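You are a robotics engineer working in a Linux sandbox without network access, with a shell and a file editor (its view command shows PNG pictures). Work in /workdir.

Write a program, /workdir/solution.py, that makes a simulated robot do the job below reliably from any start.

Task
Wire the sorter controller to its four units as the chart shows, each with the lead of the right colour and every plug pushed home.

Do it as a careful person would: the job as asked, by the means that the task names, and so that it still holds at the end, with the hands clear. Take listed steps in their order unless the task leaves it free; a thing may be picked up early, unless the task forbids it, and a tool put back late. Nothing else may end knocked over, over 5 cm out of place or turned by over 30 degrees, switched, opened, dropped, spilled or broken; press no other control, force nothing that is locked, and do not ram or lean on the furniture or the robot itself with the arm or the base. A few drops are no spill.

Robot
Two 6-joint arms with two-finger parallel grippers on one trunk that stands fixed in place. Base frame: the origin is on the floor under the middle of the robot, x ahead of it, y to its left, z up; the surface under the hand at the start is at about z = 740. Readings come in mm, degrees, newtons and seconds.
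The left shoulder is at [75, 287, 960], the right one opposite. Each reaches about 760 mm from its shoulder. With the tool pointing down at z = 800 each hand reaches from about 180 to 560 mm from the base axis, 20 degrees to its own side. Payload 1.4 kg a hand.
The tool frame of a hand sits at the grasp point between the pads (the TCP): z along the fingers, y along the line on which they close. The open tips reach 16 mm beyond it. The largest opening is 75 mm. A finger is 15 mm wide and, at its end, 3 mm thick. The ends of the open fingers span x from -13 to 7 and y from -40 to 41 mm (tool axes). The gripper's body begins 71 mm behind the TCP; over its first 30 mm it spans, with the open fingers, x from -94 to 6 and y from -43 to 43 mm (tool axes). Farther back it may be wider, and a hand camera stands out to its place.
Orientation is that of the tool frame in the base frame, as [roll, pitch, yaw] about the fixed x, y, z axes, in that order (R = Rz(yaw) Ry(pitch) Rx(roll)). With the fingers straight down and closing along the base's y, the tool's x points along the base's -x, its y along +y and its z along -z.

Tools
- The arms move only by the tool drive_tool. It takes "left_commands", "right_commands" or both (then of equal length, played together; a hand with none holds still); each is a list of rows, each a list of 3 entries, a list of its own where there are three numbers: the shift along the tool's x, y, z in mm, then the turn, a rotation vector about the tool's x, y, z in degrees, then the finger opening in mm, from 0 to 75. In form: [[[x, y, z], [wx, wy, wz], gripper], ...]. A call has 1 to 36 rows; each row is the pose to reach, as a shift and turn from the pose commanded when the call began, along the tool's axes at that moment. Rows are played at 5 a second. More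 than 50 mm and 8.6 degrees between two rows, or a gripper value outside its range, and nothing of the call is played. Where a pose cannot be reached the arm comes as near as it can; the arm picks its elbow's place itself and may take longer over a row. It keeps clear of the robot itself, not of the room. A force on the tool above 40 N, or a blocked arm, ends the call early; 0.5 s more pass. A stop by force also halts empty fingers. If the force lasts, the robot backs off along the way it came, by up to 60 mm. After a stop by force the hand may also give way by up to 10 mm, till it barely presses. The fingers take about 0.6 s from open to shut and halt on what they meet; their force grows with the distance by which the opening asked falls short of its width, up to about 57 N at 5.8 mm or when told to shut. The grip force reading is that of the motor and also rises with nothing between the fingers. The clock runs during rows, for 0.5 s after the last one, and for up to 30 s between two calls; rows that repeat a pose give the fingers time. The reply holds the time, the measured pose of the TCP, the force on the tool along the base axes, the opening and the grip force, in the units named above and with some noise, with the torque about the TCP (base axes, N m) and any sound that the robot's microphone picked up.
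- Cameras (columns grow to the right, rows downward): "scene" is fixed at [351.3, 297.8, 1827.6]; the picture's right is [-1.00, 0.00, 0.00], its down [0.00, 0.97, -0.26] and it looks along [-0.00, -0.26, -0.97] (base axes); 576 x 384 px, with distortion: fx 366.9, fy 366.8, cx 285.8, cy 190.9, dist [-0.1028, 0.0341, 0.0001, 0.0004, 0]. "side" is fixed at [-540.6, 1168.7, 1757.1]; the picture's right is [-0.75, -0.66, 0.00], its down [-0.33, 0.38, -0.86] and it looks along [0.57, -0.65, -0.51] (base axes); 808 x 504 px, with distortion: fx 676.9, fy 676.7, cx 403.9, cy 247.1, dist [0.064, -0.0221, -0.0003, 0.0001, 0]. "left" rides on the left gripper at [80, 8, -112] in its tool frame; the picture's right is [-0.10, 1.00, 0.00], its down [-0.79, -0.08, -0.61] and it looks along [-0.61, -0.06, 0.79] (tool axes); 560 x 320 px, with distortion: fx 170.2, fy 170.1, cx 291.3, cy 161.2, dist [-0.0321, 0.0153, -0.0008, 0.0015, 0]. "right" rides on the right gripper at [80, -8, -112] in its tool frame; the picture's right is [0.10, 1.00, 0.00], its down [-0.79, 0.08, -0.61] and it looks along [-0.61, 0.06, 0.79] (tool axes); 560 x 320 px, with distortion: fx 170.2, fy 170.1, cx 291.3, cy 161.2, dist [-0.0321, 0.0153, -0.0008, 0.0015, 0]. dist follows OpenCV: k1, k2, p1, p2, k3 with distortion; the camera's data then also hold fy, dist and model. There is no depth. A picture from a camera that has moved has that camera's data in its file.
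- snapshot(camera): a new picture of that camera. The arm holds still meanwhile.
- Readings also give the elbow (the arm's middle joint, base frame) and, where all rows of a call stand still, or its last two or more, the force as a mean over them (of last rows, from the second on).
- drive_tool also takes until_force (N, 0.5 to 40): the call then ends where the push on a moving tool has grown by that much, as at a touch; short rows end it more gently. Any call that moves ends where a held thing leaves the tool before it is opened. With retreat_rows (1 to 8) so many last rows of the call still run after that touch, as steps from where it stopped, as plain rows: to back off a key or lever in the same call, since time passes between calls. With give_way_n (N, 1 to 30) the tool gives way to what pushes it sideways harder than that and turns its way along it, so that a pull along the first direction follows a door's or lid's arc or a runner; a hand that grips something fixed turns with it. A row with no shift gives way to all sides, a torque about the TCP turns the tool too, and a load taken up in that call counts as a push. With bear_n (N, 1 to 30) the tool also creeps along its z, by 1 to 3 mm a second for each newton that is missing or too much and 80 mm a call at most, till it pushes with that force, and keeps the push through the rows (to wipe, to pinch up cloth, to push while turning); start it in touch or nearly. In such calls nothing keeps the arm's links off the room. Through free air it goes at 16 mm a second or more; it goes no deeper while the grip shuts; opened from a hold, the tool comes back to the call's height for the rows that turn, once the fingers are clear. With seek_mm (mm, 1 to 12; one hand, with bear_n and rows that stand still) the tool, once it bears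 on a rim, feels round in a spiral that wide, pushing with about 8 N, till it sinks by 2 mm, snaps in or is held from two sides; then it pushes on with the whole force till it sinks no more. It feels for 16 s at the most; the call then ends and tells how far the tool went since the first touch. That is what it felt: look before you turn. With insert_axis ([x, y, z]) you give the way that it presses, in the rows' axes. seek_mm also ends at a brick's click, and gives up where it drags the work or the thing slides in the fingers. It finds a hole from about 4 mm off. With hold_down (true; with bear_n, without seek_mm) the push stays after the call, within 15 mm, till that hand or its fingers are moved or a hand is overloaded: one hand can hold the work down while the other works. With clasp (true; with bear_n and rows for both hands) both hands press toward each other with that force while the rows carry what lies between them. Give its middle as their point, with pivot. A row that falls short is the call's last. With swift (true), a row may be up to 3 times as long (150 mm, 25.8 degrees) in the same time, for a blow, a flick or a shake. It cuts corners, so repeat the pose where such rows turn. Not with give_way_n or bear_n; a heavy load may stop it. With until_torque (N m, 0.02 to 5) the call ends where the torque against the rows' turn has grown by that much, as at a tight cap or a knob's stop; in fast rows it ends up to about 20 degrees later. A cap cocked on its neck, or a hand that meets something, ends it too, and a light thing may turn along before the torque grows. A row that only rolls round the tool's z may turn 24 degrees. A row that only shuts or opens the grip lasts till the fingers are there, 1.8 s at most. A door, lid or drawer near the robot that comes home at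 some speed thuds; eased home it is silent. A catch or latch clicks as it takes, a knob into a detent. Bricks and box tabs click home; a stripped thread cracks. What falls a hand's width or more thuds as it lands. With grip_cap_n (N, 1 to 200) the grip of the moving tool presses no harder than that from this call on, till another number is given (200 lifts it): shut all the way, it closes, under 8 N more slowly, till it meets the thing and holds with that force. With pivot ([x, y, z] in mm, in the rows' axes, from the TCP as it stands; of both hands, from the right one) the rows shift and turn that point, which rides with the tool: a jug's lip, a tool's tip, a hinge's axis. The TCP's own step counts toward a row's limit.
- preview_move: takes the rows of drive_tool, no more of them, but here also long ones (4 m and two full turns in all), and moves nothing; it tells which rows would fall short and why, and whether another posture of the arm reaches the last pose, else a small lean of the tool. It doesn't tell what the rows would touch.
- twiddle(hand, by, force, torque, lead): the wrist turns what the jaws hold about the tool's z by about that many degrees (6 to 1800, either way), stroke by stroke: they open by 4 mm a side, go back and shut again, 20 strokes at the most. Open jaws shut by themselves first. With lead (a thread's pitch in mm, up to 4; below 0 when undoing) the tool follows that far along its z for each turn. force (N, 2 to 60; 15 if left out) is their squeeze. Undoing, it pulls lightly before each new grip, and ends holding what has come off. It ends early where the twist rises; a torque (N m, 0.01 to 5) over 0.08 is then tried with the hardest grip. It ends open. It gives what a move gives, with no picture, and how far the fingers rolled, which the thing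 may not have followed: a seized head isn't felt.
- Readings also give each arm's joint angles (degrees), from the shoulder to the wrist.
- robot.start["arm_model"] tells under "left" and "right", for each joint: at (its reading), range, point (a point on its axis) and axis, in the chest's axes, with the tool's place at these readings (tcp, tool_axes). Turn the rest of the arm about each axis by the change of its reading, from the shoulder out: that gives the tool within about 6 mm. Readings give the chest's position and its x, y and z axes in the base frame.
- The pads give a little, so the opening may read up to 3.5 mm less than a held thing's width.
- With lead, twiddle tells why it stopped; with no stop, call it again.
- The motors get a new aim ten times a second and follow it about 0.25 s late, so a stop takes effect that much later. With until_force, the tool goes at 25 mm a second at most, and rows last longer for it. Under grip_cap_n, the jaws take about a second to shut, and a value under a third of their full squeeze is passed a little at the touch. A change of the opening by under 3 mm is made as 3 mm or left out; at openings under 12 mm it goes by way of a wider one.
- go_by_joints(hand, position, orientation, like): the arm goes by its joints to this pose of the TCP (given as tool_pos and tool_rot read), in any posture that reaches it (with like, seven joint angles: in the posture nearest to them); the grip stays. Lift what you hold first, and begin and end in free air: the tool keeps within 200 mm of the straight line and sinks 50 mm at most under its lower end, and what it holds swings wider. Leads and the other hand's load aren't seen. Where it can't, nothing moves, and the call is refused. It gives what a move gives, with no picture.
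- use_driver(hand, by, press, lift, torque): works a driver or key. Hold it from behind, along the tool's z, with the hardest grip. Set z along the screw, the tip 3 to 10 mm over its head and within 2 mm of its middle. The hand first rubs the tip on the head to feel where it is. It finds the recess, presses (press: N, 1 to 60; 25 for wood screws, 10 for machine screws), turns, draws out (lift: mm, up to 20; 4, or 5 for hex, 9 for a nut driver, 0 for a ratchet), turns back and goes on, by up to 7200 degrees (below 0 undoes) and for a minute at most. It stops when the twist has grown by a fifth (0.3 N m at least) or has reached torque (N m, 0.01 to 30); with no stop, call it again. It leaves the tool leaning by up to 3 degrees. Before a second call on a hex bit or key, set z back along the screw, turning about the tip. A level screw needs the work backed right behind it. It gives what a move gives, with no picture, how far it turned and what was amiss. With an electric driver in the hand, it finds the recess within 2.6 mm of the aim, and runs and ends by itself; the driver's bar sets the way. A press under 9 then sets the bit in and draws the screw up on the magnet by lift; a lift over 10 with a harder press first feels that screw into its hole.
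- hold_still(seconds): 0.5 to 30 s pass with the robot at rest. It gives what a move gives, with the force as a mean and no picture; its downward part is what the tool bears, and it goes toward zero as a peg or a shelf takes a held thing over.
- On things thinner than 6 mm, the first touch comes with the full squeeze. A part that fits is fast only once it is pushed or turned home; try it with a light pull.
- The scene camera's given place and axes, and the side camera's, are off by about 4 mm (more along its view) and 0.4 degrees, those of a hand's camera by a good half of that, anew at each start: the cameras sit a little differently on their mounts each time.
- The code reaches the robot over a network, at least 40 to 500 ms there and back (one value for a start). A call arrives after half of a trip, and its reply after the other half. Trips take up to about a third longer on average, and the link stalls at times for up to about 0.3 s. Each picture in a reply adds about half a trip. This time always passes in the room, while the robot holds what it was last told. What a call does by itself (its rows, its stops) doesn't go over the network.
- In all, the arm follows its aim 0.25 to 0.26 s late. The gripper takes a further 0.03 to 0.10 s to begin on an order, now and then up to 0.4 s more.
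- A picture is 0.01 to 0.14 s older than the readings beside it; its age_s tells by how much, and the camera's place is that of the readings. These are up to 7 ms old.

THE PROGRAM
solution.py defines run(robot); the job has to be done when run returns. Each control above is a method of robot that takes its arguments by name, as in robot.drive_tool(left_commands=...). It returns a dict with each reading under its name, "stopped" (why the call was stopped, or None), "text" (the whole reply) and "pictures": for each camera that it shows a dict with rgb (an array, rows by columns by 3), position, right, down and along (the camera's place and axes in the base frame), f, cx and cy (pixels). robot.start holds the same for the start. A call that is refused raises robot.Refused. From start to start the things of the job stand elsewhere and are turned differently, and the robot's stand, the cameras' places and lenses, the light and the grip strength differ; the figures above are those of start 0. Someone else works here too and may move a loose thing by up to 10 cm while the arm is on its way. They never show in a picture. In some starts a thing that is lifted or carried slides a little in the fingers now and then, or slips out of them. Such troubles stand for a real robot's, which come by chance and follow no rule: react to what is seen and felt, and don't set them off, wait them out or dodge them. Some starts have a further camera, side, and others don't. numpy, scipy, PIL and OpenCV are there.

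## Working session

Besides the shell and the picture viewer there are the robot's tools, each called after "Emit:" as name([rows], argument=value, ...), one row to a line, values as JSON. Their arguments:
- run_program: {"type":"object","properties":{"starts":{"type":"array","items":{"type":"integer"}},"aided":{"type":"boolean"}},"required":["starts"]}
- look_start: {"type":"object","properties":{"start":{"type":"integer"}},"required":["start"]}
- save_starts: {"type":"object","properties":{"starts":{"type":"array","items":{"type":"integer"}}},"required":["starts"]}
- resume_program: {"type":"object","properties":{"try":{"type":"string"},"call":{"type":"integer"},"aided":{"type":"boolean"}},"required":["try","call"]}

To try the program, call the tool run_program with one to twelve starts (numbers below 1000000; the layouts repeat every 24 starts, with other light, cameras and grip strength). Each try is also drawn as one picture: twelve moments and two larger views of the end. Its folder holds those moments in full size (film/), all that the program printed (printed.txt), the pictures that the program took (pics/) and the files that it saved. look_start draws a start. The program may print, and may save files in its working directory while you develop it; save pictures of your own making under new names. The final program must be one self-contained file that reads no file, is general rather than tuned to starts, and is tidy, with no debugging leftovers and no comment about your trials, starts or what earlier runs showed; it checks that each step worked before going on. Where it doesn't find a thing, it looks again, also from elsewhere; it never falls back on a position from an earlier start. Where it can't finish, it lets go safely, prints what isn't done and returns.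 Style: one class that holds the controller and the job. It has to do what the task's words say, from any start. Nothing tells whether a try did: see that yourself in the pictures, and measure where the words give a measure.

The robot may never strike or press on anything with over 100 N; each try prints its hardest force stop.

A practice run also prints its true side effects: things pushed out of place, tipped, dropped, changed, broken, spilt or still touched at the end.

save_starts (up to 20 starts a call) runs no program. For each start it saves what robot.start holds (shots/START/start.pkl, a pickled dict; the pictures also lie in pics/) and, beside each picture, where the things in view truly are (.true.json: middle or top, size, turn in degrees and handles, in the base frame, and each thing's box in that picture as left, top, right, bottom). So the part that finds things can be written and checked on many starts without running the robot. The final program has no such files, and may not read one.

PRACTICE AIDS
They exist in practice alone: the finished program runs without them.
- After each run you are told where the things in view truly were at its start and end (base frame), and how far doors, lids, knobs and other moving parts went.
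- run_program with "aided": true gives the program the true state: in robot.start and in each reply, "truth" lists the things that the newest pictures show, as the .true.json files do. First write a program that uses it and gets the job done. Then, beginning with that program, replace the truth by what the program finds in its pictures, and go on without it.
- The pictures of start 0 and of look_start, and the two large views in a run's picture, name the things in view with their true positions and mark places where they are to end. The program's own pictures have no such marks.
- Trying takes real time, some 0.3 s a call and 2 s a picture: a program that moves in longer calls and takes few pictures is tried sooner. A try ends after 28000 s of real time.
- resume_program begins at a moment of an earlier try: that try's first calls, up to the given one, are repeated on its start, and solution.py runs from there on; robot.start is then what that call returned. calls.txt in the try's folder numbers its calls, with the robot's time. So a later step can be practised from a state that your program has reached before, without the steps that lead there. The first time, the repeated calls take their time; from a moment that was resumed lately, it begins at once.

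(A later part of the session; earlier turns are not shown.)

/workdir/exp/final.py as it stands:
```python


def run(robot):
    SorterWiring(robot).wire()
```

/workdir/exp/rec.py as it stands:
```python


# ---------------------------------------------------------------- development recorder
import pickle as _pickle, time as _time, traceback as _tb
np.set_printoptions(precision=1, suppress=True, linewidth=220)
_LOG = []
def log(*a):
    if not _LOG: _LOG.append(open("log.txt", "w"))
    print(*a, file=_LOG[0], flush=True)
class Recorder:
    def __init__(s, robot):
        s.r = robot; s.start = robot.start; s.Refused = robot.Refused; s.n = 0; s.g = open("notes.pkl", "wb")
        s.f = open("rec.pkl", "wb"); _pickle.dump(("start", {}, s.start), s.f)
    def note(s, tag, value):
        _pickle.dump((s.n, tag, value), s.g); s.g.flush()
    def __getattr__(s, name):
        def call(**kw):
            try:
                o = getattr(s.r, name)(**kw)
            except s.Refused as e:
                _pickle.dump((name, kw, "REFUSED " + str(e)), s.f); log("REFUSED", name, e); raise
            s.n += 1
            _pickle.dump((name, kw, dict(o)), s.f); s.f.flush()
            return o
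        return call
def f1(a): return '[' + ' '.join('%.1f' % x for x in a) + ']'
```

View /workdir/v/a.png

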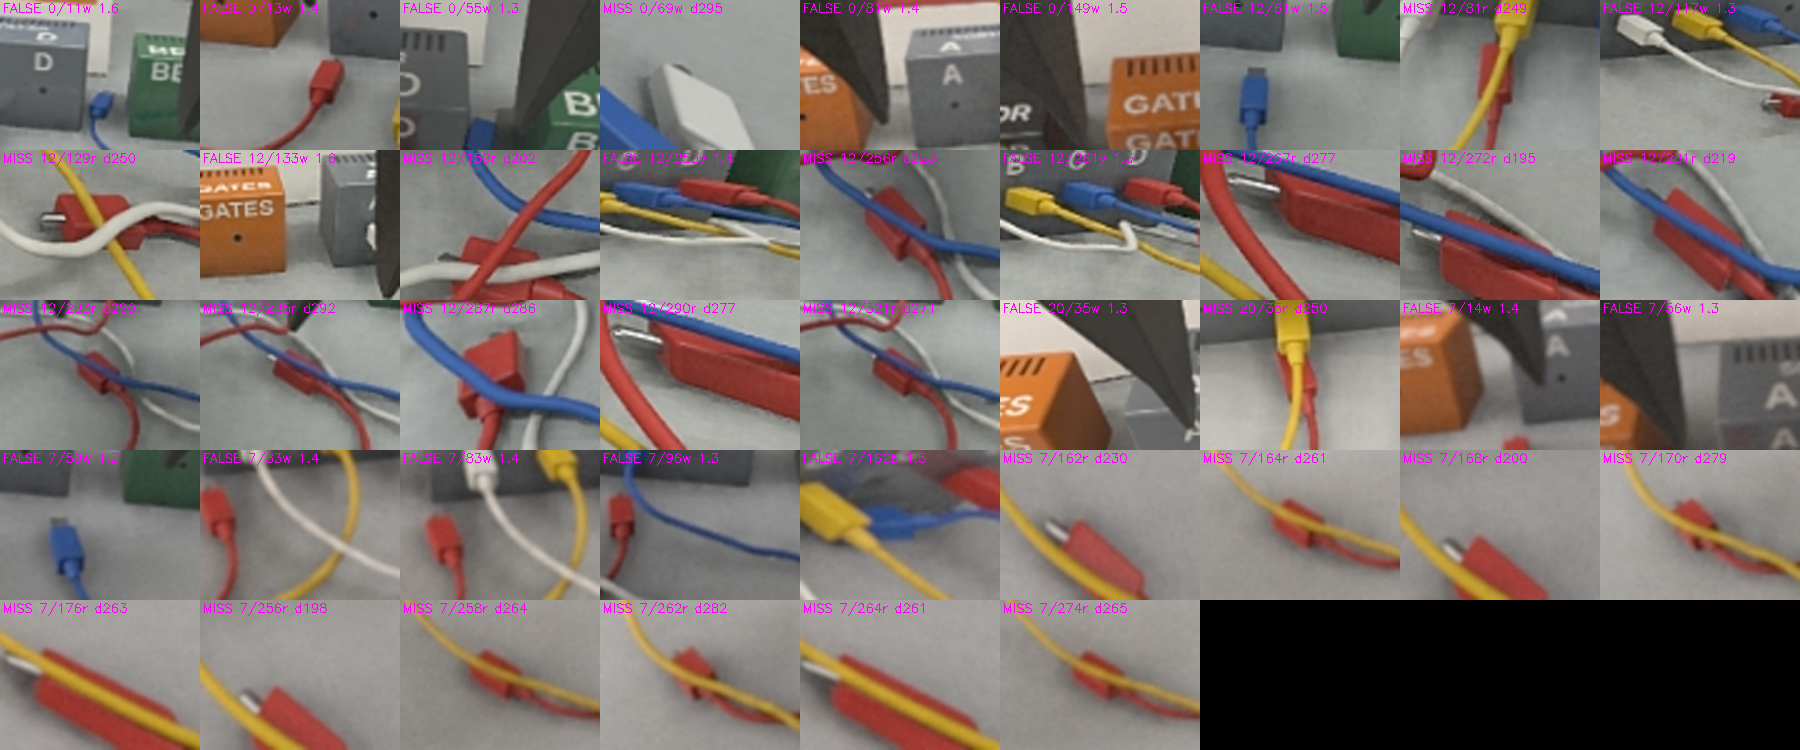

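```bash
cd /workdir; wc -l src/*; cat mk.py; cat src/00_head* src/10_geo* src/20_arm* src/30_motion*
```

```text
   71 src/00_head.py
   58 src/10_geo.py
   87 src/20_arm.py
  110 src/30_motion.py
  265 src/40_view.py
  127 src/50_plugs.py
  111 src/60_plan.py
   89 src/70_find.py
  234 src/80_job.py
 1152 total
"""build solution.py: no argument = final (debug lines stripped), else with the recorder and exp/ARG.py"""
import sys, dev
s=dev.source()
if len(sys.argv)>1:
    s+=open('exp/rec.py').read()+open(f'exp/{sys.argv[1]}.py').read()
else:
    s=''.join(l for l in s.splitlines(True) if not l.rstrip().endswith('# dbg'))+open('exp/final.py').read()
compile(s,'solution.py','exec'); open('solution.py','w').write(s); print(len(s.splitlines()),'lines')
"""Wires the sorter controller to its four units as the wiring chart shows.

Units are millimetres and degrees; poses are 4 x 4 matrices. The world is the frame of
the row of boxes: its origin lies on the bench under the middle of the controller's
front, x points into the boxes, y to the left and z up. The arms' readings are several
degrees off, so every hand picture is matched to the row and corrects them.
"""
from types import SimpleNamespace

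import cv2
import numpy as np
from scipy.linalg import expm
from scipy.spatial.transform import Rotation


class SorterWiring:
    """The controller of both arms and the wiring job."""

    HANDS = ("left", "right")
    CHART = {"white": ("A", "BELT"), "yellow": ("B", "SENSOR"),
             "blue": ("C", "COUNTER"), "red": ("D", "GATES")}
    BENCH_Z = 740.0

    # Boxes: middle along the row, width, depth, height, colour.
    BOXES = ((290.0, 75.6, 57.6, 73.4, "black"), (185.0, 75.6, 57.6, 73.4, "orange"),
             (0.0, 215.8, 65.5, 77.4, "grey"), (-185.0, 75.6, 57.6, 73.4, "green"),
             (-290.0, 75.6, 57.6, 73.4, "blue"))
    SOCKETS = {"SENSOR": 290.0, "GATES": 185.0, "A": 75.0, "B": 25.0,
               "C": -25.0, "D": -75.0, "BELT": -185.0, "COUNTER": -290.0}
    SOCKET_Z = 37.8
    HUES = {"red": (2, 13), "orange": (24, 11), "yellow": (47, 14),
            "green": (140, 35), "blue": (220, 22)}

    # A plug's frame lies in the middle of its body's front, with x along its pin.
    BODY = np.array([28.0, 16.0, 14.0])
    PIN = {"white": 10.0, "red": 10.0, "yellow": 13.0, "blue": 13.0}
    ROUND = ("white", "red")

    # Corners of a finger in the tool frame, y counted from its pad.
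    FINGER = np.array([(7, 0, 16), (7, 2.5, 16), (-6, 0, 15), (-6, 2.5, 15), (6, 7, -11),
                       (6, 24, -48), (6, 24, -66), (6, 0, -66), (-46, 0, -27),
                       (-46, 8, -27), (-80, 0, -66), (-80, 24, -66)], float)
    FINGERTIP = np.array([7.0, 0.0, 16.0])
    HAND_BLOCKS = (((-94, -43, -101), (6, 43, -71)), ((-60, -45, -200), (35, 45, -101)),
                   ((40, -32, -136), (102, 32, -90)))
    TILT = 38.0
    GRIP = np.array([-21.0, 0.0, -5.5])  # of the fingertips, in a plug's frame
    APPROACH = ((18, 42), (6, 18))  # back and up from there
    STAND_OFF = (-42, 0, -7)  # of a plug before its socket
    CARRY_HEIGHT = 66.0
    FREE_HEIGHT = 112.0
    # The hand stays out of the bench behind the row and beyond its ends, where other things stand.
    KEEP_OUT = (((95, -380, 0), (400, 380, 400)), ((-150, 505, 0), (400, 900, 40)), ((-150, -900, 0), (400, -505, 70)))
    SEARCH = [(x, y) for x in (-150, 20) for y in (-400, -260, -128, 0, 128, 260, 400)]

    # How far each joint trails its command: with the way it turns, and regardless of it.
    FRICTION = np.array([0.22, 0.65, 0.45, 0.42, 0.38, 0.24])
    STIFFNESS = np.array([80.0, 80, 80, 10, 10, 10])  # N m for each radian
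    DROOP = np.array([-0.08, -0.12, -0.05, 0.0, -0.05, -0.06])

    def __init__(self, robot):
        self.robot = robot
        self.reading = robot.start
        self.row = np.eye(4)
        self.arms = {hand: self.new_arm(hand) for hand in self.HANDS}
        self.loose = {colour: [] for colour in self.CHART}
        self.seated = []
        self.failures = dict.fromkeys(self.SOCKETS, 0)
        self.misses = dict.fromkeys(self.SOCKETS, 0)
        self.snapped = False

    # ------------------------------------------------------------------ geometry

    @staticmethod
    def pose(position=(0, 0, 0), yaw=0.0, pitch=0.0, roll=0.0):
        """A pose from a position and angles; a positive pitch raises the x axis."""
        matrix = np.eye(4)
        matrix[:3, :3] = Rotation.from_euler("xyz", [roll, -pitch, yaw], degrees=True).as_matrix()
        matrix[:3, 3] = position
        return matrix

    @staticmethod
    def angles(pose):
        """Yaw, pitch and roll of a pose."""
        roll, pitch, yaw = Rotation.from_matrix(pose[:3, :3]).as_euler("xyz", degrees=True)
        return np.array([yaw, -pitch, roll])

    @staticmethod
    def apply(pose, points):
        return np.asarray(points, float) @ pose[:3, :3].T + pose[:3, 3]

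    @staticmethod
    def screw(twist):
        """The motion of a twist: three turns in radians, then three shifts."""
        a, b, c, x, y, z = twist
        return expm(np.array([[0, -c, b, x], [c, 0, -a, y], [-b, a, 0, z], [0, 0, 0, 0]], float))

    @staticmethod
    def unit(vectors):
        return vectors / (np.linalg.norm(vectors, axis=-1, keepdims=True) + 1e-9)

    @staticmethod
    def grid(*axes):
        return np.stack(np.meshgrid(*axes, indexing="ij"), -1).reshape(-1, len(axes))

    def hand_pose(self, tip, yaw=0.0, tilt=None, roll=0.0):
        """The tool pose that has the fingertips at a point, leaning forward by the tilt."""
        level = self.pose(tip, yaw, 0, roll)
        lean = self.pose(pitch=self.TILT if tilt is None else tilt)
        return level @ lean @ np.diag([-1.0, 1, -1, 1]) @ self.pose(-self.FINGERTIP)

    def row_solids(self):
        return [(np.array([0, y - width / 2, 0]), np.array([depth, y + width / 2, height]))
                for y, width, depth, height, _ in self.BOXES]

    def body_solid(self):
        return self.BODY * [-1, -0.5, -0.5], self.BODY * [0, 0.5, 0.5]

    @staticmethod
    def behind(solids, eye, points, inset=2.0):
        """Which points are hidden from the eye by any of the solids."""
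        sight = eye - points + 1e-9
        hidden = np.zeros(len(points), bool)
        for low, high in solids:
            one, other = (low + inset - points) / sight, (high - inset - points) / sight
            enter, leave = np.minimum(one, other).max(1), np.maximum(one, other).min(1)
            hidden |= (enter < leave) & (leave > 0) & (enter < 1)
        return hidden

    # ------------------------------------------------------------------ arm model

    def new_arm(self, hand):
        """An arm's geometry and the estimate of how far its readings are off.

        The error's terms are six joint offsets, the sag of two joints, a shift of
        the arm's foot, and a turn and a shift that hold near the last picture only.
        """
        model = self.robot.start["arm_model"][hand]
        chest = np.array(self.robot.start["chest position"], float)
        joints = [i for i, (low, high) in enumerate(model["range"]) if high > low]
        home = np.eye(4)
        home[:3, :3] = Rotation.from_matrix(np.array(model["tool_axes"]).T).as_matrix()
        home[:3, 3] = chest + model["tcp"]
        spread = np.r_[np.radians([1.0, 2, 2, 3, 3, 3, 1.5, 1]), 10, 10, 3, np.zeros(6)]
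        return SimpleNamespace(
            joints=joints, home=home, at=np.array(model["at"])[joints],
            limits=np.array(model["range"])[joints], points=np.array(model["point"])[joints] + chest,
            axes=self.unit(np.array(model["axis"])[joints]), error=np.zeros(17),
            doubt=np.diag(spread ** 2), last_seen=np.zeros(3), parked=False, adrift=False,
            commanded=self.read_pose(hand), opening=min(75.0, self.reading[hand + "_width"]))

    def read_pose(self, hand):
        """The tool's pose in the base frame as the motors read it."""
        roll, pitch, yaw = self.reading[hand + "_tool_rot"]
        return self.pose(self.reading[hand + "_tool_pos"], yaw, -pitch, roll)

    def read_joints(self, hand):
        return np.array(self.reading[hand + "_joint angles"], float)[self.arms[hand].joints]

    def chain(self, hand, joints):
        """Tool pose, joint axes and points on them, in the base frame."""
        arm = self.arms[hand]
        turns = Rotation.from_rotvec(arm.axes * (joints - arm.at)[:, None], degrees=True).as_matrix()
        moved, axes, points = np.eye(4), [], []
        for axis, point, turn in zip(arm.axes, arm.points, turns):
            axes.append(moved[:3, :3] @ axis)
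            points.append(self.apply(moved, point))
            step = np.eye(4)
            step[:3, :3], step[:3, 3] = turn, point - turn @ point
            moved = moved @ step
        return moved @ arm.home, np.array(axes), np.array(points)

    def solve_joints(self, hand, target, joints=(0.0, 30, 110, 0, 90, 0)):
        """Joint angles for a base-frame tool pose, and by how much they miss it."""
        limits = self.arms[hand].limits
        joints = np.array(joints)
        for _ in range(25):
            tool, axes, points = self.chain(hand, joints)
            turn = Rotation.from_matrix(target[:3, :3] @ tool[:3, :3].T).as_rotvec()
            miss = np.r_[200 * turn, target[:3, 3] - tool[:3, 3]]
            if np.linalg.norm(miss) < 0.02:
                break
            slope = np.c_[200 * axes, np.cross(axes, tool[:3, 3] - points)].T
            step = np.degrees(np.linalg.solve(slope.T @ slope + 50 * np.eye(6), slope.T @ miss))
            step /= max(1.0, np.abs(step).max() / 25)
            joints = np.clip(joints + step, limits[:, 0], limits[:, 1])
        return joints, np.linalg.norm(miss)

    def error_terms(self, hand, joints):
        """The world twist that each term of the arm's error causes."""
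        tool, axes, points = self.chain(hand, joints)
        to_world = np.linalg.inv(self.row)
        axes, points = axes @ to_world[:3, :3].T, self.apply(to_world, points)
        tcp = self.apply(to_world, tool[:3, 3])
        offsets = np.c_[axes, np.cross(points, axes)]
        load = np.sum(np.cross(points[4] - points, [0, 0, -1]) * axes, 1) / 400
        shifts = np.c_[np.zeros((3, 3)), np.eye(3)]
        turns = np.c_[np.eye(3), np.cross(tcp, np.eye(3))]
        return np.vstack([offsets, (offsets * load[:, None])[1:3], shifts, turns, shifts]).T

    def correction(self, hand, joints):
        """What turns a base-frame pose as read into the true pose in the world."""
        twist = self.error_terms(hand, joints) @ self.arms[hand].error
        return self.screw(twist) @ np.linalg.inv(self.row)

    def tool(self, hand):
        """The true pose of the tool."""
        return self.correction(hand, self.read_joints(hand)) @ self.read_pose(hand)

    def as_read(self, hand, target):
        """The pose that the motors read when the tool truly has the target pose."""
        aim = self.row @ target
        for _ in range(2):
            aim = np.linalg.inv(self.correction(hand, self.solve_joints(hand, aim)[0])) @ target
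        return aim

    # ------------------------------------------------------------------ motion

    @staticmethod
    def line(start, end, step):
        """Poses in even steps after the start, up to and with the end."""
        shift = end[:3, 3] - start[:3, 3]
        turn = Rotation.from_matrix(start[:3, :3].T @ end[:3, :3]).as_rotvec(degrees=True)
        count = int(max(1, np.ceil(np.linalg.norm(shift) / step),
                        np.ceil(np.linalg.norm(turn) / min(8.0, step / 6 + 1.5))))
        poses = np.tile(start, (count, 1, 1))
        shares = np.arange(1, count + 1)[:, None] / count
        poses[:, :3, :3] = start[:3, :3] @ Rotation.from_rotvec(shares * turn, degrees=True).as_matrix()
        poses[:, :3, 3] += shares * shift
        return list(poses)

    def play(self, hand, poses, **options):
        """Drives through base-frame poses; tells whether nothing stopped the arm."""
        arm = self.arms[hand]
        for first in range(0, len(poses), 36):
            part = poses[first:first + 36]
            steps = [np.linalg.inv(arm.commanded) @ pose for pose in part]
            rows = [[step[:3, 3].tolist(), Rotation.from_matrix(step[:3, :3]).as_rotvec(degrees=True).tolist(),
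                     float(arm.opening)] for step in steps]
            self.reading = self.robot.drive_tool(**{hand + "_commands": rows}, **options)
            self.snapped |= "snap" in str(self.reading.get("heard"))
            arm.commanded, arm.parked = part[-1], False
            if self.reading.get("heard"): log(self.robot.n, "   heard", self.reading["heard"])  # dbg
            if self.reading["stopped"]:
                log(self.robot.n, "   STOP", self.reading["stopped"])  # dbg
                arm.commanded, arm.adrift = self.read_pose(hand), True
                return False
        return True

    def resync(self, hand):
        """After a stop the commanded pose is known only roughly; this sets it anew, in free air."""
        arm, pose = self.arms[hand], self.read_pose(hand)
        try:
            self.reading = self.robot.go_by_joints(
                hand=hand, position=list(self.reading[hand + "_tool_pos"]),
                orientation=list(self.reading[hand + "_tool_rot"]), like=list(self.reading[hand + "_joint angles"]))
        except self.robot.Refused:
            pass
        arm.commanded, arm.adrift = pose, False

    def follow(self, hand, path, forces=None, point=(0, 0, 0), **options):
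        """Drives along base-frame poses, pushing at a point of the tool with a force for each.

        The joints are soft and have friction, so each is commanded ahead by what it
        trails and by what it gives under the force.
        """
        arm = self.arms[hand]
        joints = self.solve_joints(hand, self.read_pose(hand), self.read_joints(hand))[0]
        slack = self.solve_joints(hand, arm.commanded, joints)[0] - joints - self.DROOP
        slack = np.clip(slack, -1.3 * self.FRICTION, 1.3 * self.FRICTION)
        commands = [arm.commanded]
        for pose, force in zip(path, np.zeros((len(path), 3)) if forces is None else forces):
            before, joints = joints, self.solve_joints(hand, pose, joints)[0]
            way = np.sign(joints - before)
            wanted = way * np.maximum(way * slack, 0.8 * self.FRICTION)
            slack += (wanted - slack) * np.clip(np.abs(joints - before) / 0.1, 0, 1)
            tool, axes, points = self.chain(hand, joints)
            give = np.degrees(np.cross(axes, self.apply(tool, point) - points) @ force / 1000 / self.STIFFNESS)
            command = self.chain(hand, joints + slack + self.DROOP + give)[0] @ np.linalg.inv(tool) @ pose
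            commands += self.line(commands[-1], command, 48.0)
        return self.play(hand, commands[1:], **options)

    def move(self, hand, *targets, step=25.0, **options):
        """Takes the tool through world poses along straight lines."""
        path = [self.read_pose(hand)]
        for target in targets:
            path += self.line(path[-1], self.as_read(hand, target), step)
        return self.follow(hand, path[1:] + path[-1:], **options)

    def press(self, hand, poses, pushes, point):
        """Goes through world poses near by, pushing toward the boxes with so many newtons in each."""
        to_base = np.linalg.inv(self.correction(hand, self.read_joints(hand)))
        return self.follow(hand, to_base @ np.array(poses), np.outer(pushes, to_base[:3, 0]), point)

    def set_fingers(self, hand, opening, **options):
        arm = self.arms[hand]
        arm.opening = opening
        self.play(hand, [arm.commanded] * 3, **options)
        return self.reading[hand + "_width"]

    def tip(self, hand):
        return self.apply(self.tool(hand), self.FINGERTIP)

    def way_up(self, hand):
        """The poses, if any, that take a low hand back from the boxes and up to where it is free."""
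        x, _, z = self.tip(hand)
        if z > self.FREE_HEIGHT - 15:
            return []
        return [self.pose((np.clip(-50 - x, -20, 0), 0, self.FREE_HEIGHT - z)) @ self.tool(hand)]

    def park(self, hand):
        if not self.arms[hand].parked:
            place = (340, 470 if hand == "left" else -470, self.BENCH_Z + 210)
            self.move(hand, *self.way_up(hand), np.linalg.inv(self.row) @ self.hand_pose(place, 0, 20), step=42)
            self.arms[hand].parked = True

    def travel(self, hand, target, opening):
        """Takes the empty hand to a pose in free air, with the other one out of the way."""
        self.park(self.HANDS[1 - self.HANDS.index(hand)])
        if self.way_up(hand):
            self.move(hand, *self.way_up(hand))
        if self.arms[hand].adrift:
            self.resync(hand)
        self.arms[hand].opening = opening
        return self.move(hand, target, step=40)
```

```bash
cd /workdir; cat src/40_view* src/50_plugs*
```

```text
    # ------------------------------------------------------------------ pictures

    def take(self, camera):
        """A new picture; its pose is the camera's in the base frame as given."""
        picture = self.robot.snapshot(camera=camera)["pictures"][camera]
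        pose = np.eye(4)
        axes = np.array([picture["right"], picture["down"], picture["along"]], float).T
        pose[:3, :3], pose[:3, 3] = Rotation.from_matrix(axes).as_matrix(), picture["position"]
        rgb = np.asarray(picture["rgb"], np.float32) / 255
        return SimpleNamespace(
            pose=pose, rgb=rgb, tone=cv2.GaussianBlur(np.sqrt(rgb), (0, 0), 0.5),
            focus=np.array([picture["f"], picture.get("fy", picture["f"])]),
            centre=np.array([picture["cx"], picture["cy"]]),
            dist=np.array(picture.get("dist", np.zeros(5)), float),
            free=np.ones(rgb.shape[:2], np.float32), colours={})

    @staticmethod
    def project(view, points):
        """Pixels of points in the camera's frame; those far out of view go to -1000."""
        depth = np.maximum(points[..., 2], 1e-3)
        x, y = points[..., 0] / depth, points[..., 1] / depth
        k1, k2, p1, p2, k3 = view.dist
        r = np.minimum(x * x + y * y, 1e3)
        scale = 1 + r * (k1 + r * (k2 + r * k3))
        bent = np.stack([x * scale + 2 * p1 * x * y + p2 * (r + 2 * x * x),
                         y * scale + p1 * (r + 2 * y * y) + 2 * p2 * x * y], -1)
        seen = (points[..., 2] > 5) & (r < 2.5 * np.sum((view.centre / view.focus) ** 2))
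        return np.where(seen[..., None], bent * view.focus + view.centre, -1000.0)

    def pixels(self, view, points):
        return self.project(view, self.apply(np.linalg.inv(view.pose), points))

    def on_plane(self, view, pixels, height):
        """Where the rays through pixels meet a level plane, and how far away that is."""
        matrix = np.array([[view.focus[0], 0, view.centre[0]], [0, view.focus[1], view.centre[1]], [0, 0, 1]])
        flat = cv2.undistortPoints(np.float32(pixels).reshape(-1, 1, 2), matrix, view.dist).reshape(-1, 2)
        rays = np.c_[flat, np.ones(len(flat))] @ view.pose[:3, :3].T
        depth = (height - view.pose[2, 3]) / np.minimum(rays[:, 2], -0.02)
        return view.pose[:3, 3] + rays * depth[:, None], depth

    @staticmethod
    def sample(image, pixels, method=cv2.INTER_LINEAR):
        """The image's values at a list or a table of pixels; zero outside."""
        table = np.float32(pixels if pixels.ndim == 3 else pixels[:, None])
        if not table.size:
            return np.zeros(pixels.shape[:-1] + image.shape[2:], np.float32)
        values = cv2.remap(image, table[..., 0], table[..., 1], method)
        return values if pixels.ndim == 3 else values[:, 0]

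    @staticmethod
    def paint(image, pixels, value):
        """Fills the convex hull of the pixels."""
        pixels = pixels[pixels[:, 0] > -999]
        if len(pixels) > 2:
            cv2.fillConvexPoly(image, cv2.convexHull(np.int32(np.round(pixels * 8))), value, cv2.LINE_8, 3)

    def paint_solid(self, view, image, solid, value):
        self.paint(image, self.pixels(view, self.grid(*np.linspace(*solid, 5).T)), value)

    def sort_colours(self, view, bench):
        """Maps of how well each pixel fits each colour, given the bench's pixels."""
        plain = np.median(view.rgb[bench], axis=0)
        balanced = cv2.GaussianBlur(view.rgb / plain, (0, 0), 0.6).astype(np.float32)
        hue, saturation, value = cv2.split(cv2.cvtColor(balanced, cv2.COLOR_RGB2HSV))
        vivid = np.clip((saturation - 0.25) / 0.2, 0, 1) * np.clip((value - 0.08) / 0.1, 0, 1)
        for name, (middle, width) in self.HUES.items():
            view.colours[name] = vivid * np.clip((width - np.abs((hue - middle + 180) % 360 - 180)) / 4, 0, 1)
        view.brightness, view.pale = balanced.mean(2), np.clip((0.25 - saturation) / 0.1, 0, 1)
        view.colours["black"] = (1 - vivid) * np.clip((0.55 - value) / 0.2, 0, 1)
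        view.colours["grey"] = (1 - vivid) * np.clip((0.95 - value) / 0.15, 0, 1)

    # ------------------------------------------------------------------ fitting outlines

    def solid_edges(self, solid, radius, eye, spacing):
        """Points, directions and weights along the visible edges of a rounded box."""
        low, high = solid[0] + radius, solid[1] - radius
        found = []
        for axis, one, other in ((0, 1, 2), (1, 0, 2), (2, 0, 1)):
            count = max(3, int((high[axis] - low[axis]) / spacing))
            share, side_a, side_b = self.grid((np.arange(count) + 1) / (count + 1), (-1, 1), (-1, 1)).T
            along, face_a, face_b = np.eye(3)[axis], np.outer(side_a, np.eye(3)[one]), np.outer(side_b, np.eye(3)[other])
            points = (low + high) / 2 + (high - low) / 2 * (face_a + face_b + np.outer(2 * share - 1, along))
            sight = self.unit(eye - points)
            facing = np.sort([np.sum(sight * face_a, 1), np.sum(sight * face_b, 1)], axis=0)
            rim = self.unit(np.cross(sight, along))
            rim *= np.sign(np.sum(rim * (face_a + face_b), 1))[:, None]
            outline = facing[0] < 0.04
            points += radius * np.where(outline[:, None], rim, self.unit(face_a + face_b))
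            shown = (facing[1] > 0.1) & (outline | (facing[0] > 0.15))
            found.append(np.c_[points, np.tile(along, (len(points), 1)), np.where(outline, 1.0, 0.4)][shown])
        return np.vstack(found)

    def row_edges(self, eye, reach):
        solids = self.row_solids()
        edges = np.vstack([self.solid_edges(solid, 3.2, eye, 6.0) for solid in solids])
        if reach < 2.6:
            turn = np.arange(8) * np.pi / 4
            ring = np.c_[0 * turn, 2.7 * np.cos(turn), 2.7 * np.sin(turn), 0 * turn, -np.sin(turn), np.cos(turn)]
            slot = [(0, y, z, 0, 1, 0) for y in (-3.7, 0, 3.7) for z in (-4, 4)]
            slot += [(0, y, z, 0, 0, 1) for y in (-6.1, 6.1) for z in (-2, 0, 2)]
            for colour, names in self.CHART.items():
                shape = ring if colour in self.ROUND else np.array(slot)
                for name in names:
                    placed = shape + (0, self.SOCKETS[name], self.SOCKET_Z, 0, 0, 0)
                    edges = np.vstack([edges, np.c_[placed, np.ones(len(shape))]])
        return edges[~self.behind(solids, eye, edges[:, :3])]

    def plug_edges(self, eye, reach):
        low, high = self.body_solid()
        return self.solid_edges((low + 0.2, high - 0.2), 1.2, eye, 1.5)

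    def find_edges(self, view, pixels, normals, reach):
        """Offset and strength of the best edge along each pixel's normal."""
        offsets = np.arange(-reach - 1, reach + 1.01, 0.25)
        line = pixels[:, None] + offsets[:, None] * normals[:, None]
        aside = normals[:, None, ::-1] * (-1, 1)
        profile = sum(self.sample(view.tone, line + k * aside, cv2.INTER_CUBIC) for k in (-1, 0, 1)) / 3
        slope, offsets = np.linalg.norm(profile[:, 4:] - profile[:, :-4], axis=2), offsets[3:-3]
        before, middle, after = slope[:, :-2], slope[:, 1:-1], slope[:, 2:]
        merit = np.where((middle >= after) & (middle > before), middle * np.exp(-0.7 * (offsets / reach) ** 2), 0)
        best = np.arange(len(merit)), merit.argmax(1)
        bend = np.minimum(before[best] - 2 * middle[best] + after[best], -1e-9)
        fine = np.clip(0.125 * (before[best] - after[best]) / bend, -0.25, 0.25)
        return offsets[best[1]] + fine, np.where(merit[best] > 0, middle[best], 0)

    def fit(self, view, edges_of, placed, prior, reaches, free=None):
        """Refines a thing's pose in the camera's frame until its edges match the picture.

        The prior is the covariance of a twist in the thing's own frame. The result holds
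        that twist, the new pose, the information gained and the share of edges that agree.
        """
        free = view.free if free is None else free
        twist, gained, agree, count = np.zeros(6), np.zeros((6, 6)), 0.0, 0
        stiffness = np.linalg.inv(prior)
        for reach in reaches:
            pose = placed @ self.screw(twist)
            edges = edges_of(np.linalg.inv(pose)[:3, 3], reach)
            pixels = self.project(view, self.apply(pose, edges[:, :3]))
            shown = self.sample(free, pixels) > 0.99
            edges, pixels, count = edges[shown], pixels[shown], int(shown.sum())
            if count < 6:
                break
            points = edges[:, :3]
            along = self.unit(self.project(view, self.apply(pose, points + 0.1 * edges[:, 3:6])) - pixels)
            normals = along[:, ::-1] * (-1, 1)
            offsets, strength = self.find_edges(view, pixels, normals, reach)
            weights = edges[:, 6] * np.clip((strength - 0.015) / 0.06, 0, 1)
            motions = [1e-4 * np.cross(axis, points) for axis in np.eye(3)] + list(1e-4 * np.eye(3))
            slope = np.stack([np.sum((self.project(view, self.apply(pose, points + motion)) - pixels) * normals, 1)
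                              for motion in motions], 1) / 1e-4
            step = np.zeros(6)
            for _ in range(8):
                trust = weights / (1 + ((slope @ step - offsets) / (reach / 4)) ** 2) / (reach / 2) ** 2
                gained = slope.T @ (slope * trust[:, None])
                step = np.linalg.solve(gained + stiffness, slope.T @ (trust * offsets) - stiffness @ twist)
            twist = twist + step
            close = (np.abs(slope @ step - offsets) < 0.7) & (strength > 0.025)
            agree = np.sum(close * edges[:, 6]) / np.sum(edges[:, 6])
        return SimpleNamespace(twist=twist, pose=placed @ self.screw(twist), gained=gained, agree=agree, count=count)

    # ------------------------------------------------------------------ finding the row

    def row_scores(self, view, candidates):
        """How well the boxes' colours are met for each camera pose among the candidates."""
        eye, solids = np.mean([pose[:3, 3] for pose in candidates], axis=0), self.row_solids()
        inverse = np.linalg.inv(np.array(candidates))
        scores = np.zeros(len(candidates))
        for (low, high), box in zip(solids, self.BOXES):
            share = self.grid(*[np.linspace(0, 1, 4)] * 3)
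            points = low + (high - low) * share[np.any((share == 0) | (share == 1), axis=1)]
            points = points[~self.behind(solids, eye, points)]
            pixels = self.project(view, points @ inverse[:, :3, :3].transpose(0, 2, 1) + inverse[:, None, :3, 3])
            match = np.where(view.free > 0, view.colours[box[4]], 0.4).astype(np.float32)
            weight = 1.0 if box[4] in self.HUES else 0.4
            if len(points):
                scores += weight * self.sample(cv2.GaussianBlur(match, (0, 0), 1.0), pixels).mean(1)
        return scores

    def find_row(self, camera):
        """Places the row of boxes in the base frame from a fixed camera's picture."""
        view = self.take(camera)
        bench = np.zeros(view.free.shape, np.uint8)
        self.paint_solid(view, bench, (np.array([380, -450, self.BENCH_Z]), np.array([650, 450, self.BENCH_Z])), 1)
        self.sort_colours(view, bench > 0)
        best = np.array([500.0, 0, 0])
        for span, step in (((160, 240, 12), (10, 10, 4)), ((12, 12, 3), (3, 3, 1))):
            options = best + self.grid(*[np.arange(-a, a + 0.1, b) for a, b in zip(span, step)])
            scores = self.row_scores(view, [np.linalg.inv(self.pose((x, y, self.BENCH_Z), yaw)) @ view.pose
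                                            for x, y, yaw in options])
            best = options[scores.argmax()]
        row = self.pose((best[0], best[1], self.BENCH_Z), best[2])
        prior = np.diag([1e-4, 1e-4, 0.02, 6, 6, 0.01]) ** 2
        found = self.fit(view, self.row_edges, np.linalg.inv(view.pose) @ row, prior, (3, 3, 3))
        return view.pose @ found.pose, scores.max()

    def hand_view(self, hand):
        """A hand camera's picture with its place on the tool and the gripper masked out."""
        view = self.take(hand)
        view.on_tool = np.linalg.inv(self.read_pose(hand)) @ view.pose
        view.pose = self.tool(hand) @ view.on_tool
        to_camera = np.linalg.inv(view.on_tool)
        half = self.reading[hand + "_width"] / 2
        parts = [(self.FINGER + (0, half, 0)) * (1, side, 1) for side in (1, -1)]
        parts.append(self.grid((-90, 10), (-50, 50), (-130, -100, -58)))
        for part in parts:
            self.paint(view.free, self.project(view, self.apply(to_camera, part)), 0.0)
        view.unblocked = view.free.copy()
        view.free = cv2.erode(view.free, np.ones((7, 7)), borderValue=0.0)
        return view

    def bench_mask(self, view):
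        bench = np.zeros(view.free.shape, np.uint8)
        for y in range(-600, 600, 50):
            self.paint_solid(view, bench, (np.array([-200, y, 0]), np.array([90, y + 50, 0])), 1)
        for solid in self.row_solids():
            self.paint_solid(view, bench, solid, 0)
        return (bench > 0) & (view.free > 0)

    def look(self, hand):
        """A hand picture, matched to the row; the match also corrects the arm's readings."""
        arm, view = self.arms[hand], self.hand_view(hand)
        self.sort_colours(view, self.bench_mask(view))
        tcp = self.tool(hand)[:3, 3]
        kept = np.exp(-np.linalg.norm(tcp - arm.last_seen) / 100 - 0.05)
        fading = np.r_[np.ones(11), np.full(6, kept)]
        fresh = np.r_[np.zeros(11), np.radians([0.35] * 3), [1.0] * 3] ** 2 * (1 - kept ** 2)
        arm.error, arm.last_seen = arm.error * fading, tcp
        arm.doubt = arm.doubt * np.outer(fading, fading) + np.diag(fresh)
        terms = self.error_terms(hand, self.read_joints(hand))
        prior = terms @ arm.doubt @ terms.T
        guess = self.tool(hand) @ view.on_tool
        found = self.fit(view, self.row_edges, np.linalg.inv(guess), prior, (6, 4, 3, 2, 1.5))
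        if found.agree < 0.76 and found.count > 60:
            found = self.search_row(view, guess, tcp, prior, found)
        view.placed = found.agree > 0.66 and found.count > 40
        if view.placed:
            gain = arm.doubt @ terms.T @ np.linalg.inv(prior)
            left = np.linalg.inv(np.linalg.inv(prior) + found.gained)
            arm.doubt = arm.doubt - gain @ (prior - left) @ gain.T
            for _ in range(3):
                gap = np.linalg.inv(self.tool(hand) @ view.on_tool @ found.pose)
                arm.error = arm.error + gain @ np.r_[Rotation.from_matrix(gap[:3, :3]).as_rotvec(), gap[:3, 3]]
        view.pose, view.match = self.tool(hand) @ view.on_tool, found
        self.mark_white(view)
        self.robot.note("look", (view.pose, self.tool(hand), found.agree, view.placed, list(self.seated)))  # dbg
        return view

    def search_row(self, view, guess, tcp, prior, best):
        """Looks for a better match of the row by trying turns of the hand about its wrist."""
        wrist = (guess[:3, 3] + tcp) / 2 + (0, 0, 60)
        turns = self.grid(*[np.arange(-8, 8.1, 1.0)] * 3)
        turns = Rotation.from_rotvec(turns, degrees=True).as_matrix()
        candidates = np.tile(guess, (len(turns), 1, 1))
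        candidates[:, :3] = turns @ (self.pose(-wrist) @ guess)[:3]
        candidates[:, :3, 3] += wrist
        swing = np.c_[np.eye(3), np.cross(wrist, np.eye(3))].T
        loose = prior + swing @ swing.T * 0.03 ** 2 + np.diag([0, 0, 0, 5, 5, 5]) ** 2
        for index in np.argsort(-self.row_scores(view, candidates))[:24:2]:
            found = self.fit(view, self.row_edges, np.linalg.inv(candidates[index]), loose, (8, 6, 4, 3, 2, 1.5))
            if found.agree > best.agree + 0.04:
                best = found
            if best.agree > 0.86:
                break
        return best

    # ------------------------------------------------------------------ finding plugs

    def mark_white(self, view):
        """Adds the map of white: what is pale and brighter than the bench around it."""
        view.boxes = np.zeros(view.free.shape, np.uint8)
        for number, solid in enumerate(self.row_solids(), 1):
            self.paint_solid(view, view.boxes, solid, number)
        view.boxes = cv2.dilate(view.boxes, np.ones((3, 3)))
        plain = view.free * (view.boxes == 0) * (view.pale > 0.5) * (view.brightness > 0.5)
        corner, cell, size = np.array([-330.0, -690.0]), 3.0, (150, 460)
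        cells = corner + cell * self.grid(*map(np.arange, size))
        cells = self.pixels(view, np.c_[cells, np.full(len(cells), 7.0)]).reshape(*size, 2)
        shade, known = self.sample(view.brightness, cells), self.sample(np.float32(plain), cells) > 0.99
        spread = [cv2.GaussianBlur(np.float32(layer), (0, 0), 8) + 1e-4 for layer in (shade * known, known)]
        shade = np.uint8(np.clip(np.where(known, shade, spread[0] / spread[1]) * 130, 0, 255))
        shade = np.float32(cv2.medianBlur(shade, 21)) / 130
        rows, columns = np.indices(view.free.shape)
        places, view.depth = self.on_plane(view, np.stack([columns, rows], -1), 7.0)
        view.places, view.depth = places.reshape(*rows.shape, 3), view.depth.reshape(rows.shape)
        ground = self.sample(shade, np.clip((view.places[..., :2] - corner) / cell, 0, np.subtract(size, 1))[..., ::-1])
        view.colours["white"] = np.float32(view.pale * np.clip((view.brightness / ground - 1.05) / 0.1, 0, 1))

    def evidence(self, view, colour, place):
        """1 where the picture shows a plug's colour, -1 where not, 0 where it cannot tell."""
        match = view.colours[colour]
        signs = (2 * match - 1) * view.unblocked
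        same = [number for number, box in enumerate(self.BOXES, 1) if box[4] == colour]
        signs[np.isin(view.boxes, same)] = 0
        if place[0] > 0:
            signs[(view.boxes > 0) & (match < 0.5)] = 0
        return np.float32(signs)

    def plug_template(self, view, colour, pose):
        """Weights for the evidence around a plug in that pose, and their upper left pixel."""
        def outline(points):
            return self.pixels(view, self.apply(pose, points))

        def taper(*rings):
            return outline([(x, r * np.cos(a), r * np.sin(a)) for x, r in rings for a in np.arange(8) * np.pi / 4])

        low, high = self.body_solid()
        body = self.grid(*zip(low, high))
        around = outline(self.grid(*zip(low - (12, 4, 3), high + (7, 4, 3))))
        if around.min() < -999:
            return None, None
        corner = np.floor(around.min(0)) - 2
        layers = np.zeros(np.int32(around.max(0) - corner + 4)[::-1], np.uint8)
        parts = [(around, 1), (taper((-28, 4.5), (-48, 5.5)), 0), (taper((-28, 4.2), (-42, 2.8)), 2)]
        if colour == "white":
            parts += [(outline(body), 0), (outline(body[body[:, 2] > 0]), 2)]
        else:
            parts += [(outline(body), 2)]
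        for pixels, layer in parts:
            self.paint(layers, pixels - corner, layer)
        inside, outside = layers == 2, layers == 1
        return np.float32(inside / max(1, inside.sum()) - outside / max(1, outside.sum())), corner

    def match_plug(self, view, signs, colour, middle, yaw, pitch):
        """Score and pose of the best place near the middle for a plug with these angles."""
        lean = np.radians(pitch)
        height = 14 * abs(np.sin(lean)) + 7 * np.cos(lean)
        centre = self.on_plane(view, self.pixels(view, middle[None]), height)[0][0]
        pose = self.pose(centre, yaw, pitch) @ self.pose((14, 0, 0))
        template, corner = self.plug_template(view, colour, pose)
        if template is None or template.size > 90000:
            return -2.0, pose
        play = int(2 + 8 * view.focus[0] / np.linalg.norm(centre - view.pose[:3, 3]))
        window = np.indices(np.array(template.shape) + 2 * play)[::-1].transpose(1, 2, 0) + corner - play
        scores = cv2.matchTemplate(self.sample(signs, window, cv2.INTER_NEAREST), template, cv2.TM_CCORR)
        _, score, _, shift = cv2.minMaxLoc(scores)
        pose[:3, 3] += self.on_plane(view, self.pixels(view, centre[None]) + shift - play, height)[0][0] - centre
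        return score, pose

    def find_plugs(self, view, colour, near=None, within=60.0):
        """The plugs of a colour that lie on the bench in a picture, the likeliest first."""
        mask = (view.colours[colour] > 0.5) & (view.unblocked > 0)
        if colour in ("white", "blue"):
            mask &= view.boxes == 0
        mask = np.uint8(mask)
        for socket in set(self.CHART[colour]) & set(self.seated):
            low, high = self.apply(self.socket_pose(socket), [(-46, -11, -10), (0, 11, 10)])
            self.paint_solid(view, mask, (low, high), 0)
        thickness = cv2.distanceTransform(mask, cv2.DIST_L2, 5) * view.depth / view.focus[0]
        x, y = view.places[..., 0], view.places[..., 1]
        bulky = cv2.distanceTransform(np.uint8(thickness < 14), cv2.DIST_L2, 5) * view.depth / view.focus[0] < 30
        thickness[(x < -270) | (x > 125) | (np.abs(y) > 505) | (view.depth > 480) | bulky] = 0
        if near is not None:
            thickness[np.hypot(x - near[0], y - near[1]) > within] = 0
        plugs = []
        while thickness.max() > (3.0 if colour == "white" else 4.2) and len(plugs) < 10:
            middle = view.places[np.unravel_index(thickness.argmax(), thickness.shape)]
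            thickness[np.hypot(x - middle[0], y - middle[1]) < 16] = 0
            plugs.append(self.measure_plug(view, colour, middle))
        found = []
        for plug in sorted(plugs, key=lambda plug: -plug.score):
            if plug.score > 1.25 and all(self.apart(plug, other) > 24 for other in found):
                found.append(plug)
        return found

    def tail(self, view, colour, pose):
        """How much more of a lead shows behind a plug in that pose than before it."""
        back, aside = self.grid(np.arange(18, 62, 3.0), np.linspace(-1, 1, 21)).T
        eye, shares = self.apply(np.linalg.inv(pose), view.pose[:3, 3]), []
        for way in (-1, 1):
            points = np.c_[way * back - 14, aside * (2 + 0.012 * (back - 18) ** 2), 0.08 * (18 - back)]
            open_to_view = ~self.behind([self.body_solid()], eye, points, -3.0)
            seen = self.sample(view.colours[colour], self.pixels(view, self.apply(pose, points))) * open_to_view
            shares.append(seen.reshape(-1, 21).max(1).sum() / max(4, open_to_view[10::21].sum()))
        return min(shares[0], 1.0) - min(shares[1], 1.0)

    def measure_plug(self, view, colour, middle):
        """Fits a plug lying on the bench to a patch of its colour."""
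        signs = self.evidence(view, colour, middle)
        matches = [self.match_plug(view, signs, colour, middle, yaw, 0) for yaw in range(-180, 180, 15)]
        score, pose = max(matches, key=lambda match: match[0] + 0.4 * self.tail(view, colour, match[1])
                          + 0.08 * match[1][0, 0])
        for turns, pitches in (((-8, -4, 0, 4, 8), (0,)), ((-4, 0, 4), (0, 10, 20))):
            if score > 0.7:
                middle, yaw = self.apply(pose, (-14, 0, 0)), self.angles(pose)[0]
                matches = [(*self.match_plug(view, signs, colour, middle, yaw + turn, pitch), pitch)
                           for turn in turns for pitch in pitches]
                score, pose, _ = max(matches, key=lambda match: match[0] - 0.004 * match[2])
        return SimpleNamespace(colour=colour, pose=pose, score=score + 0.3 * self.tail(view, colour, pose), view=view)

    def apart(self, plug, other):
        return np.linalg.norm(self.apply(plug.pose, (-14, 0, 0)) - self.apply(other.pose, (-14, 0, 0)))
```

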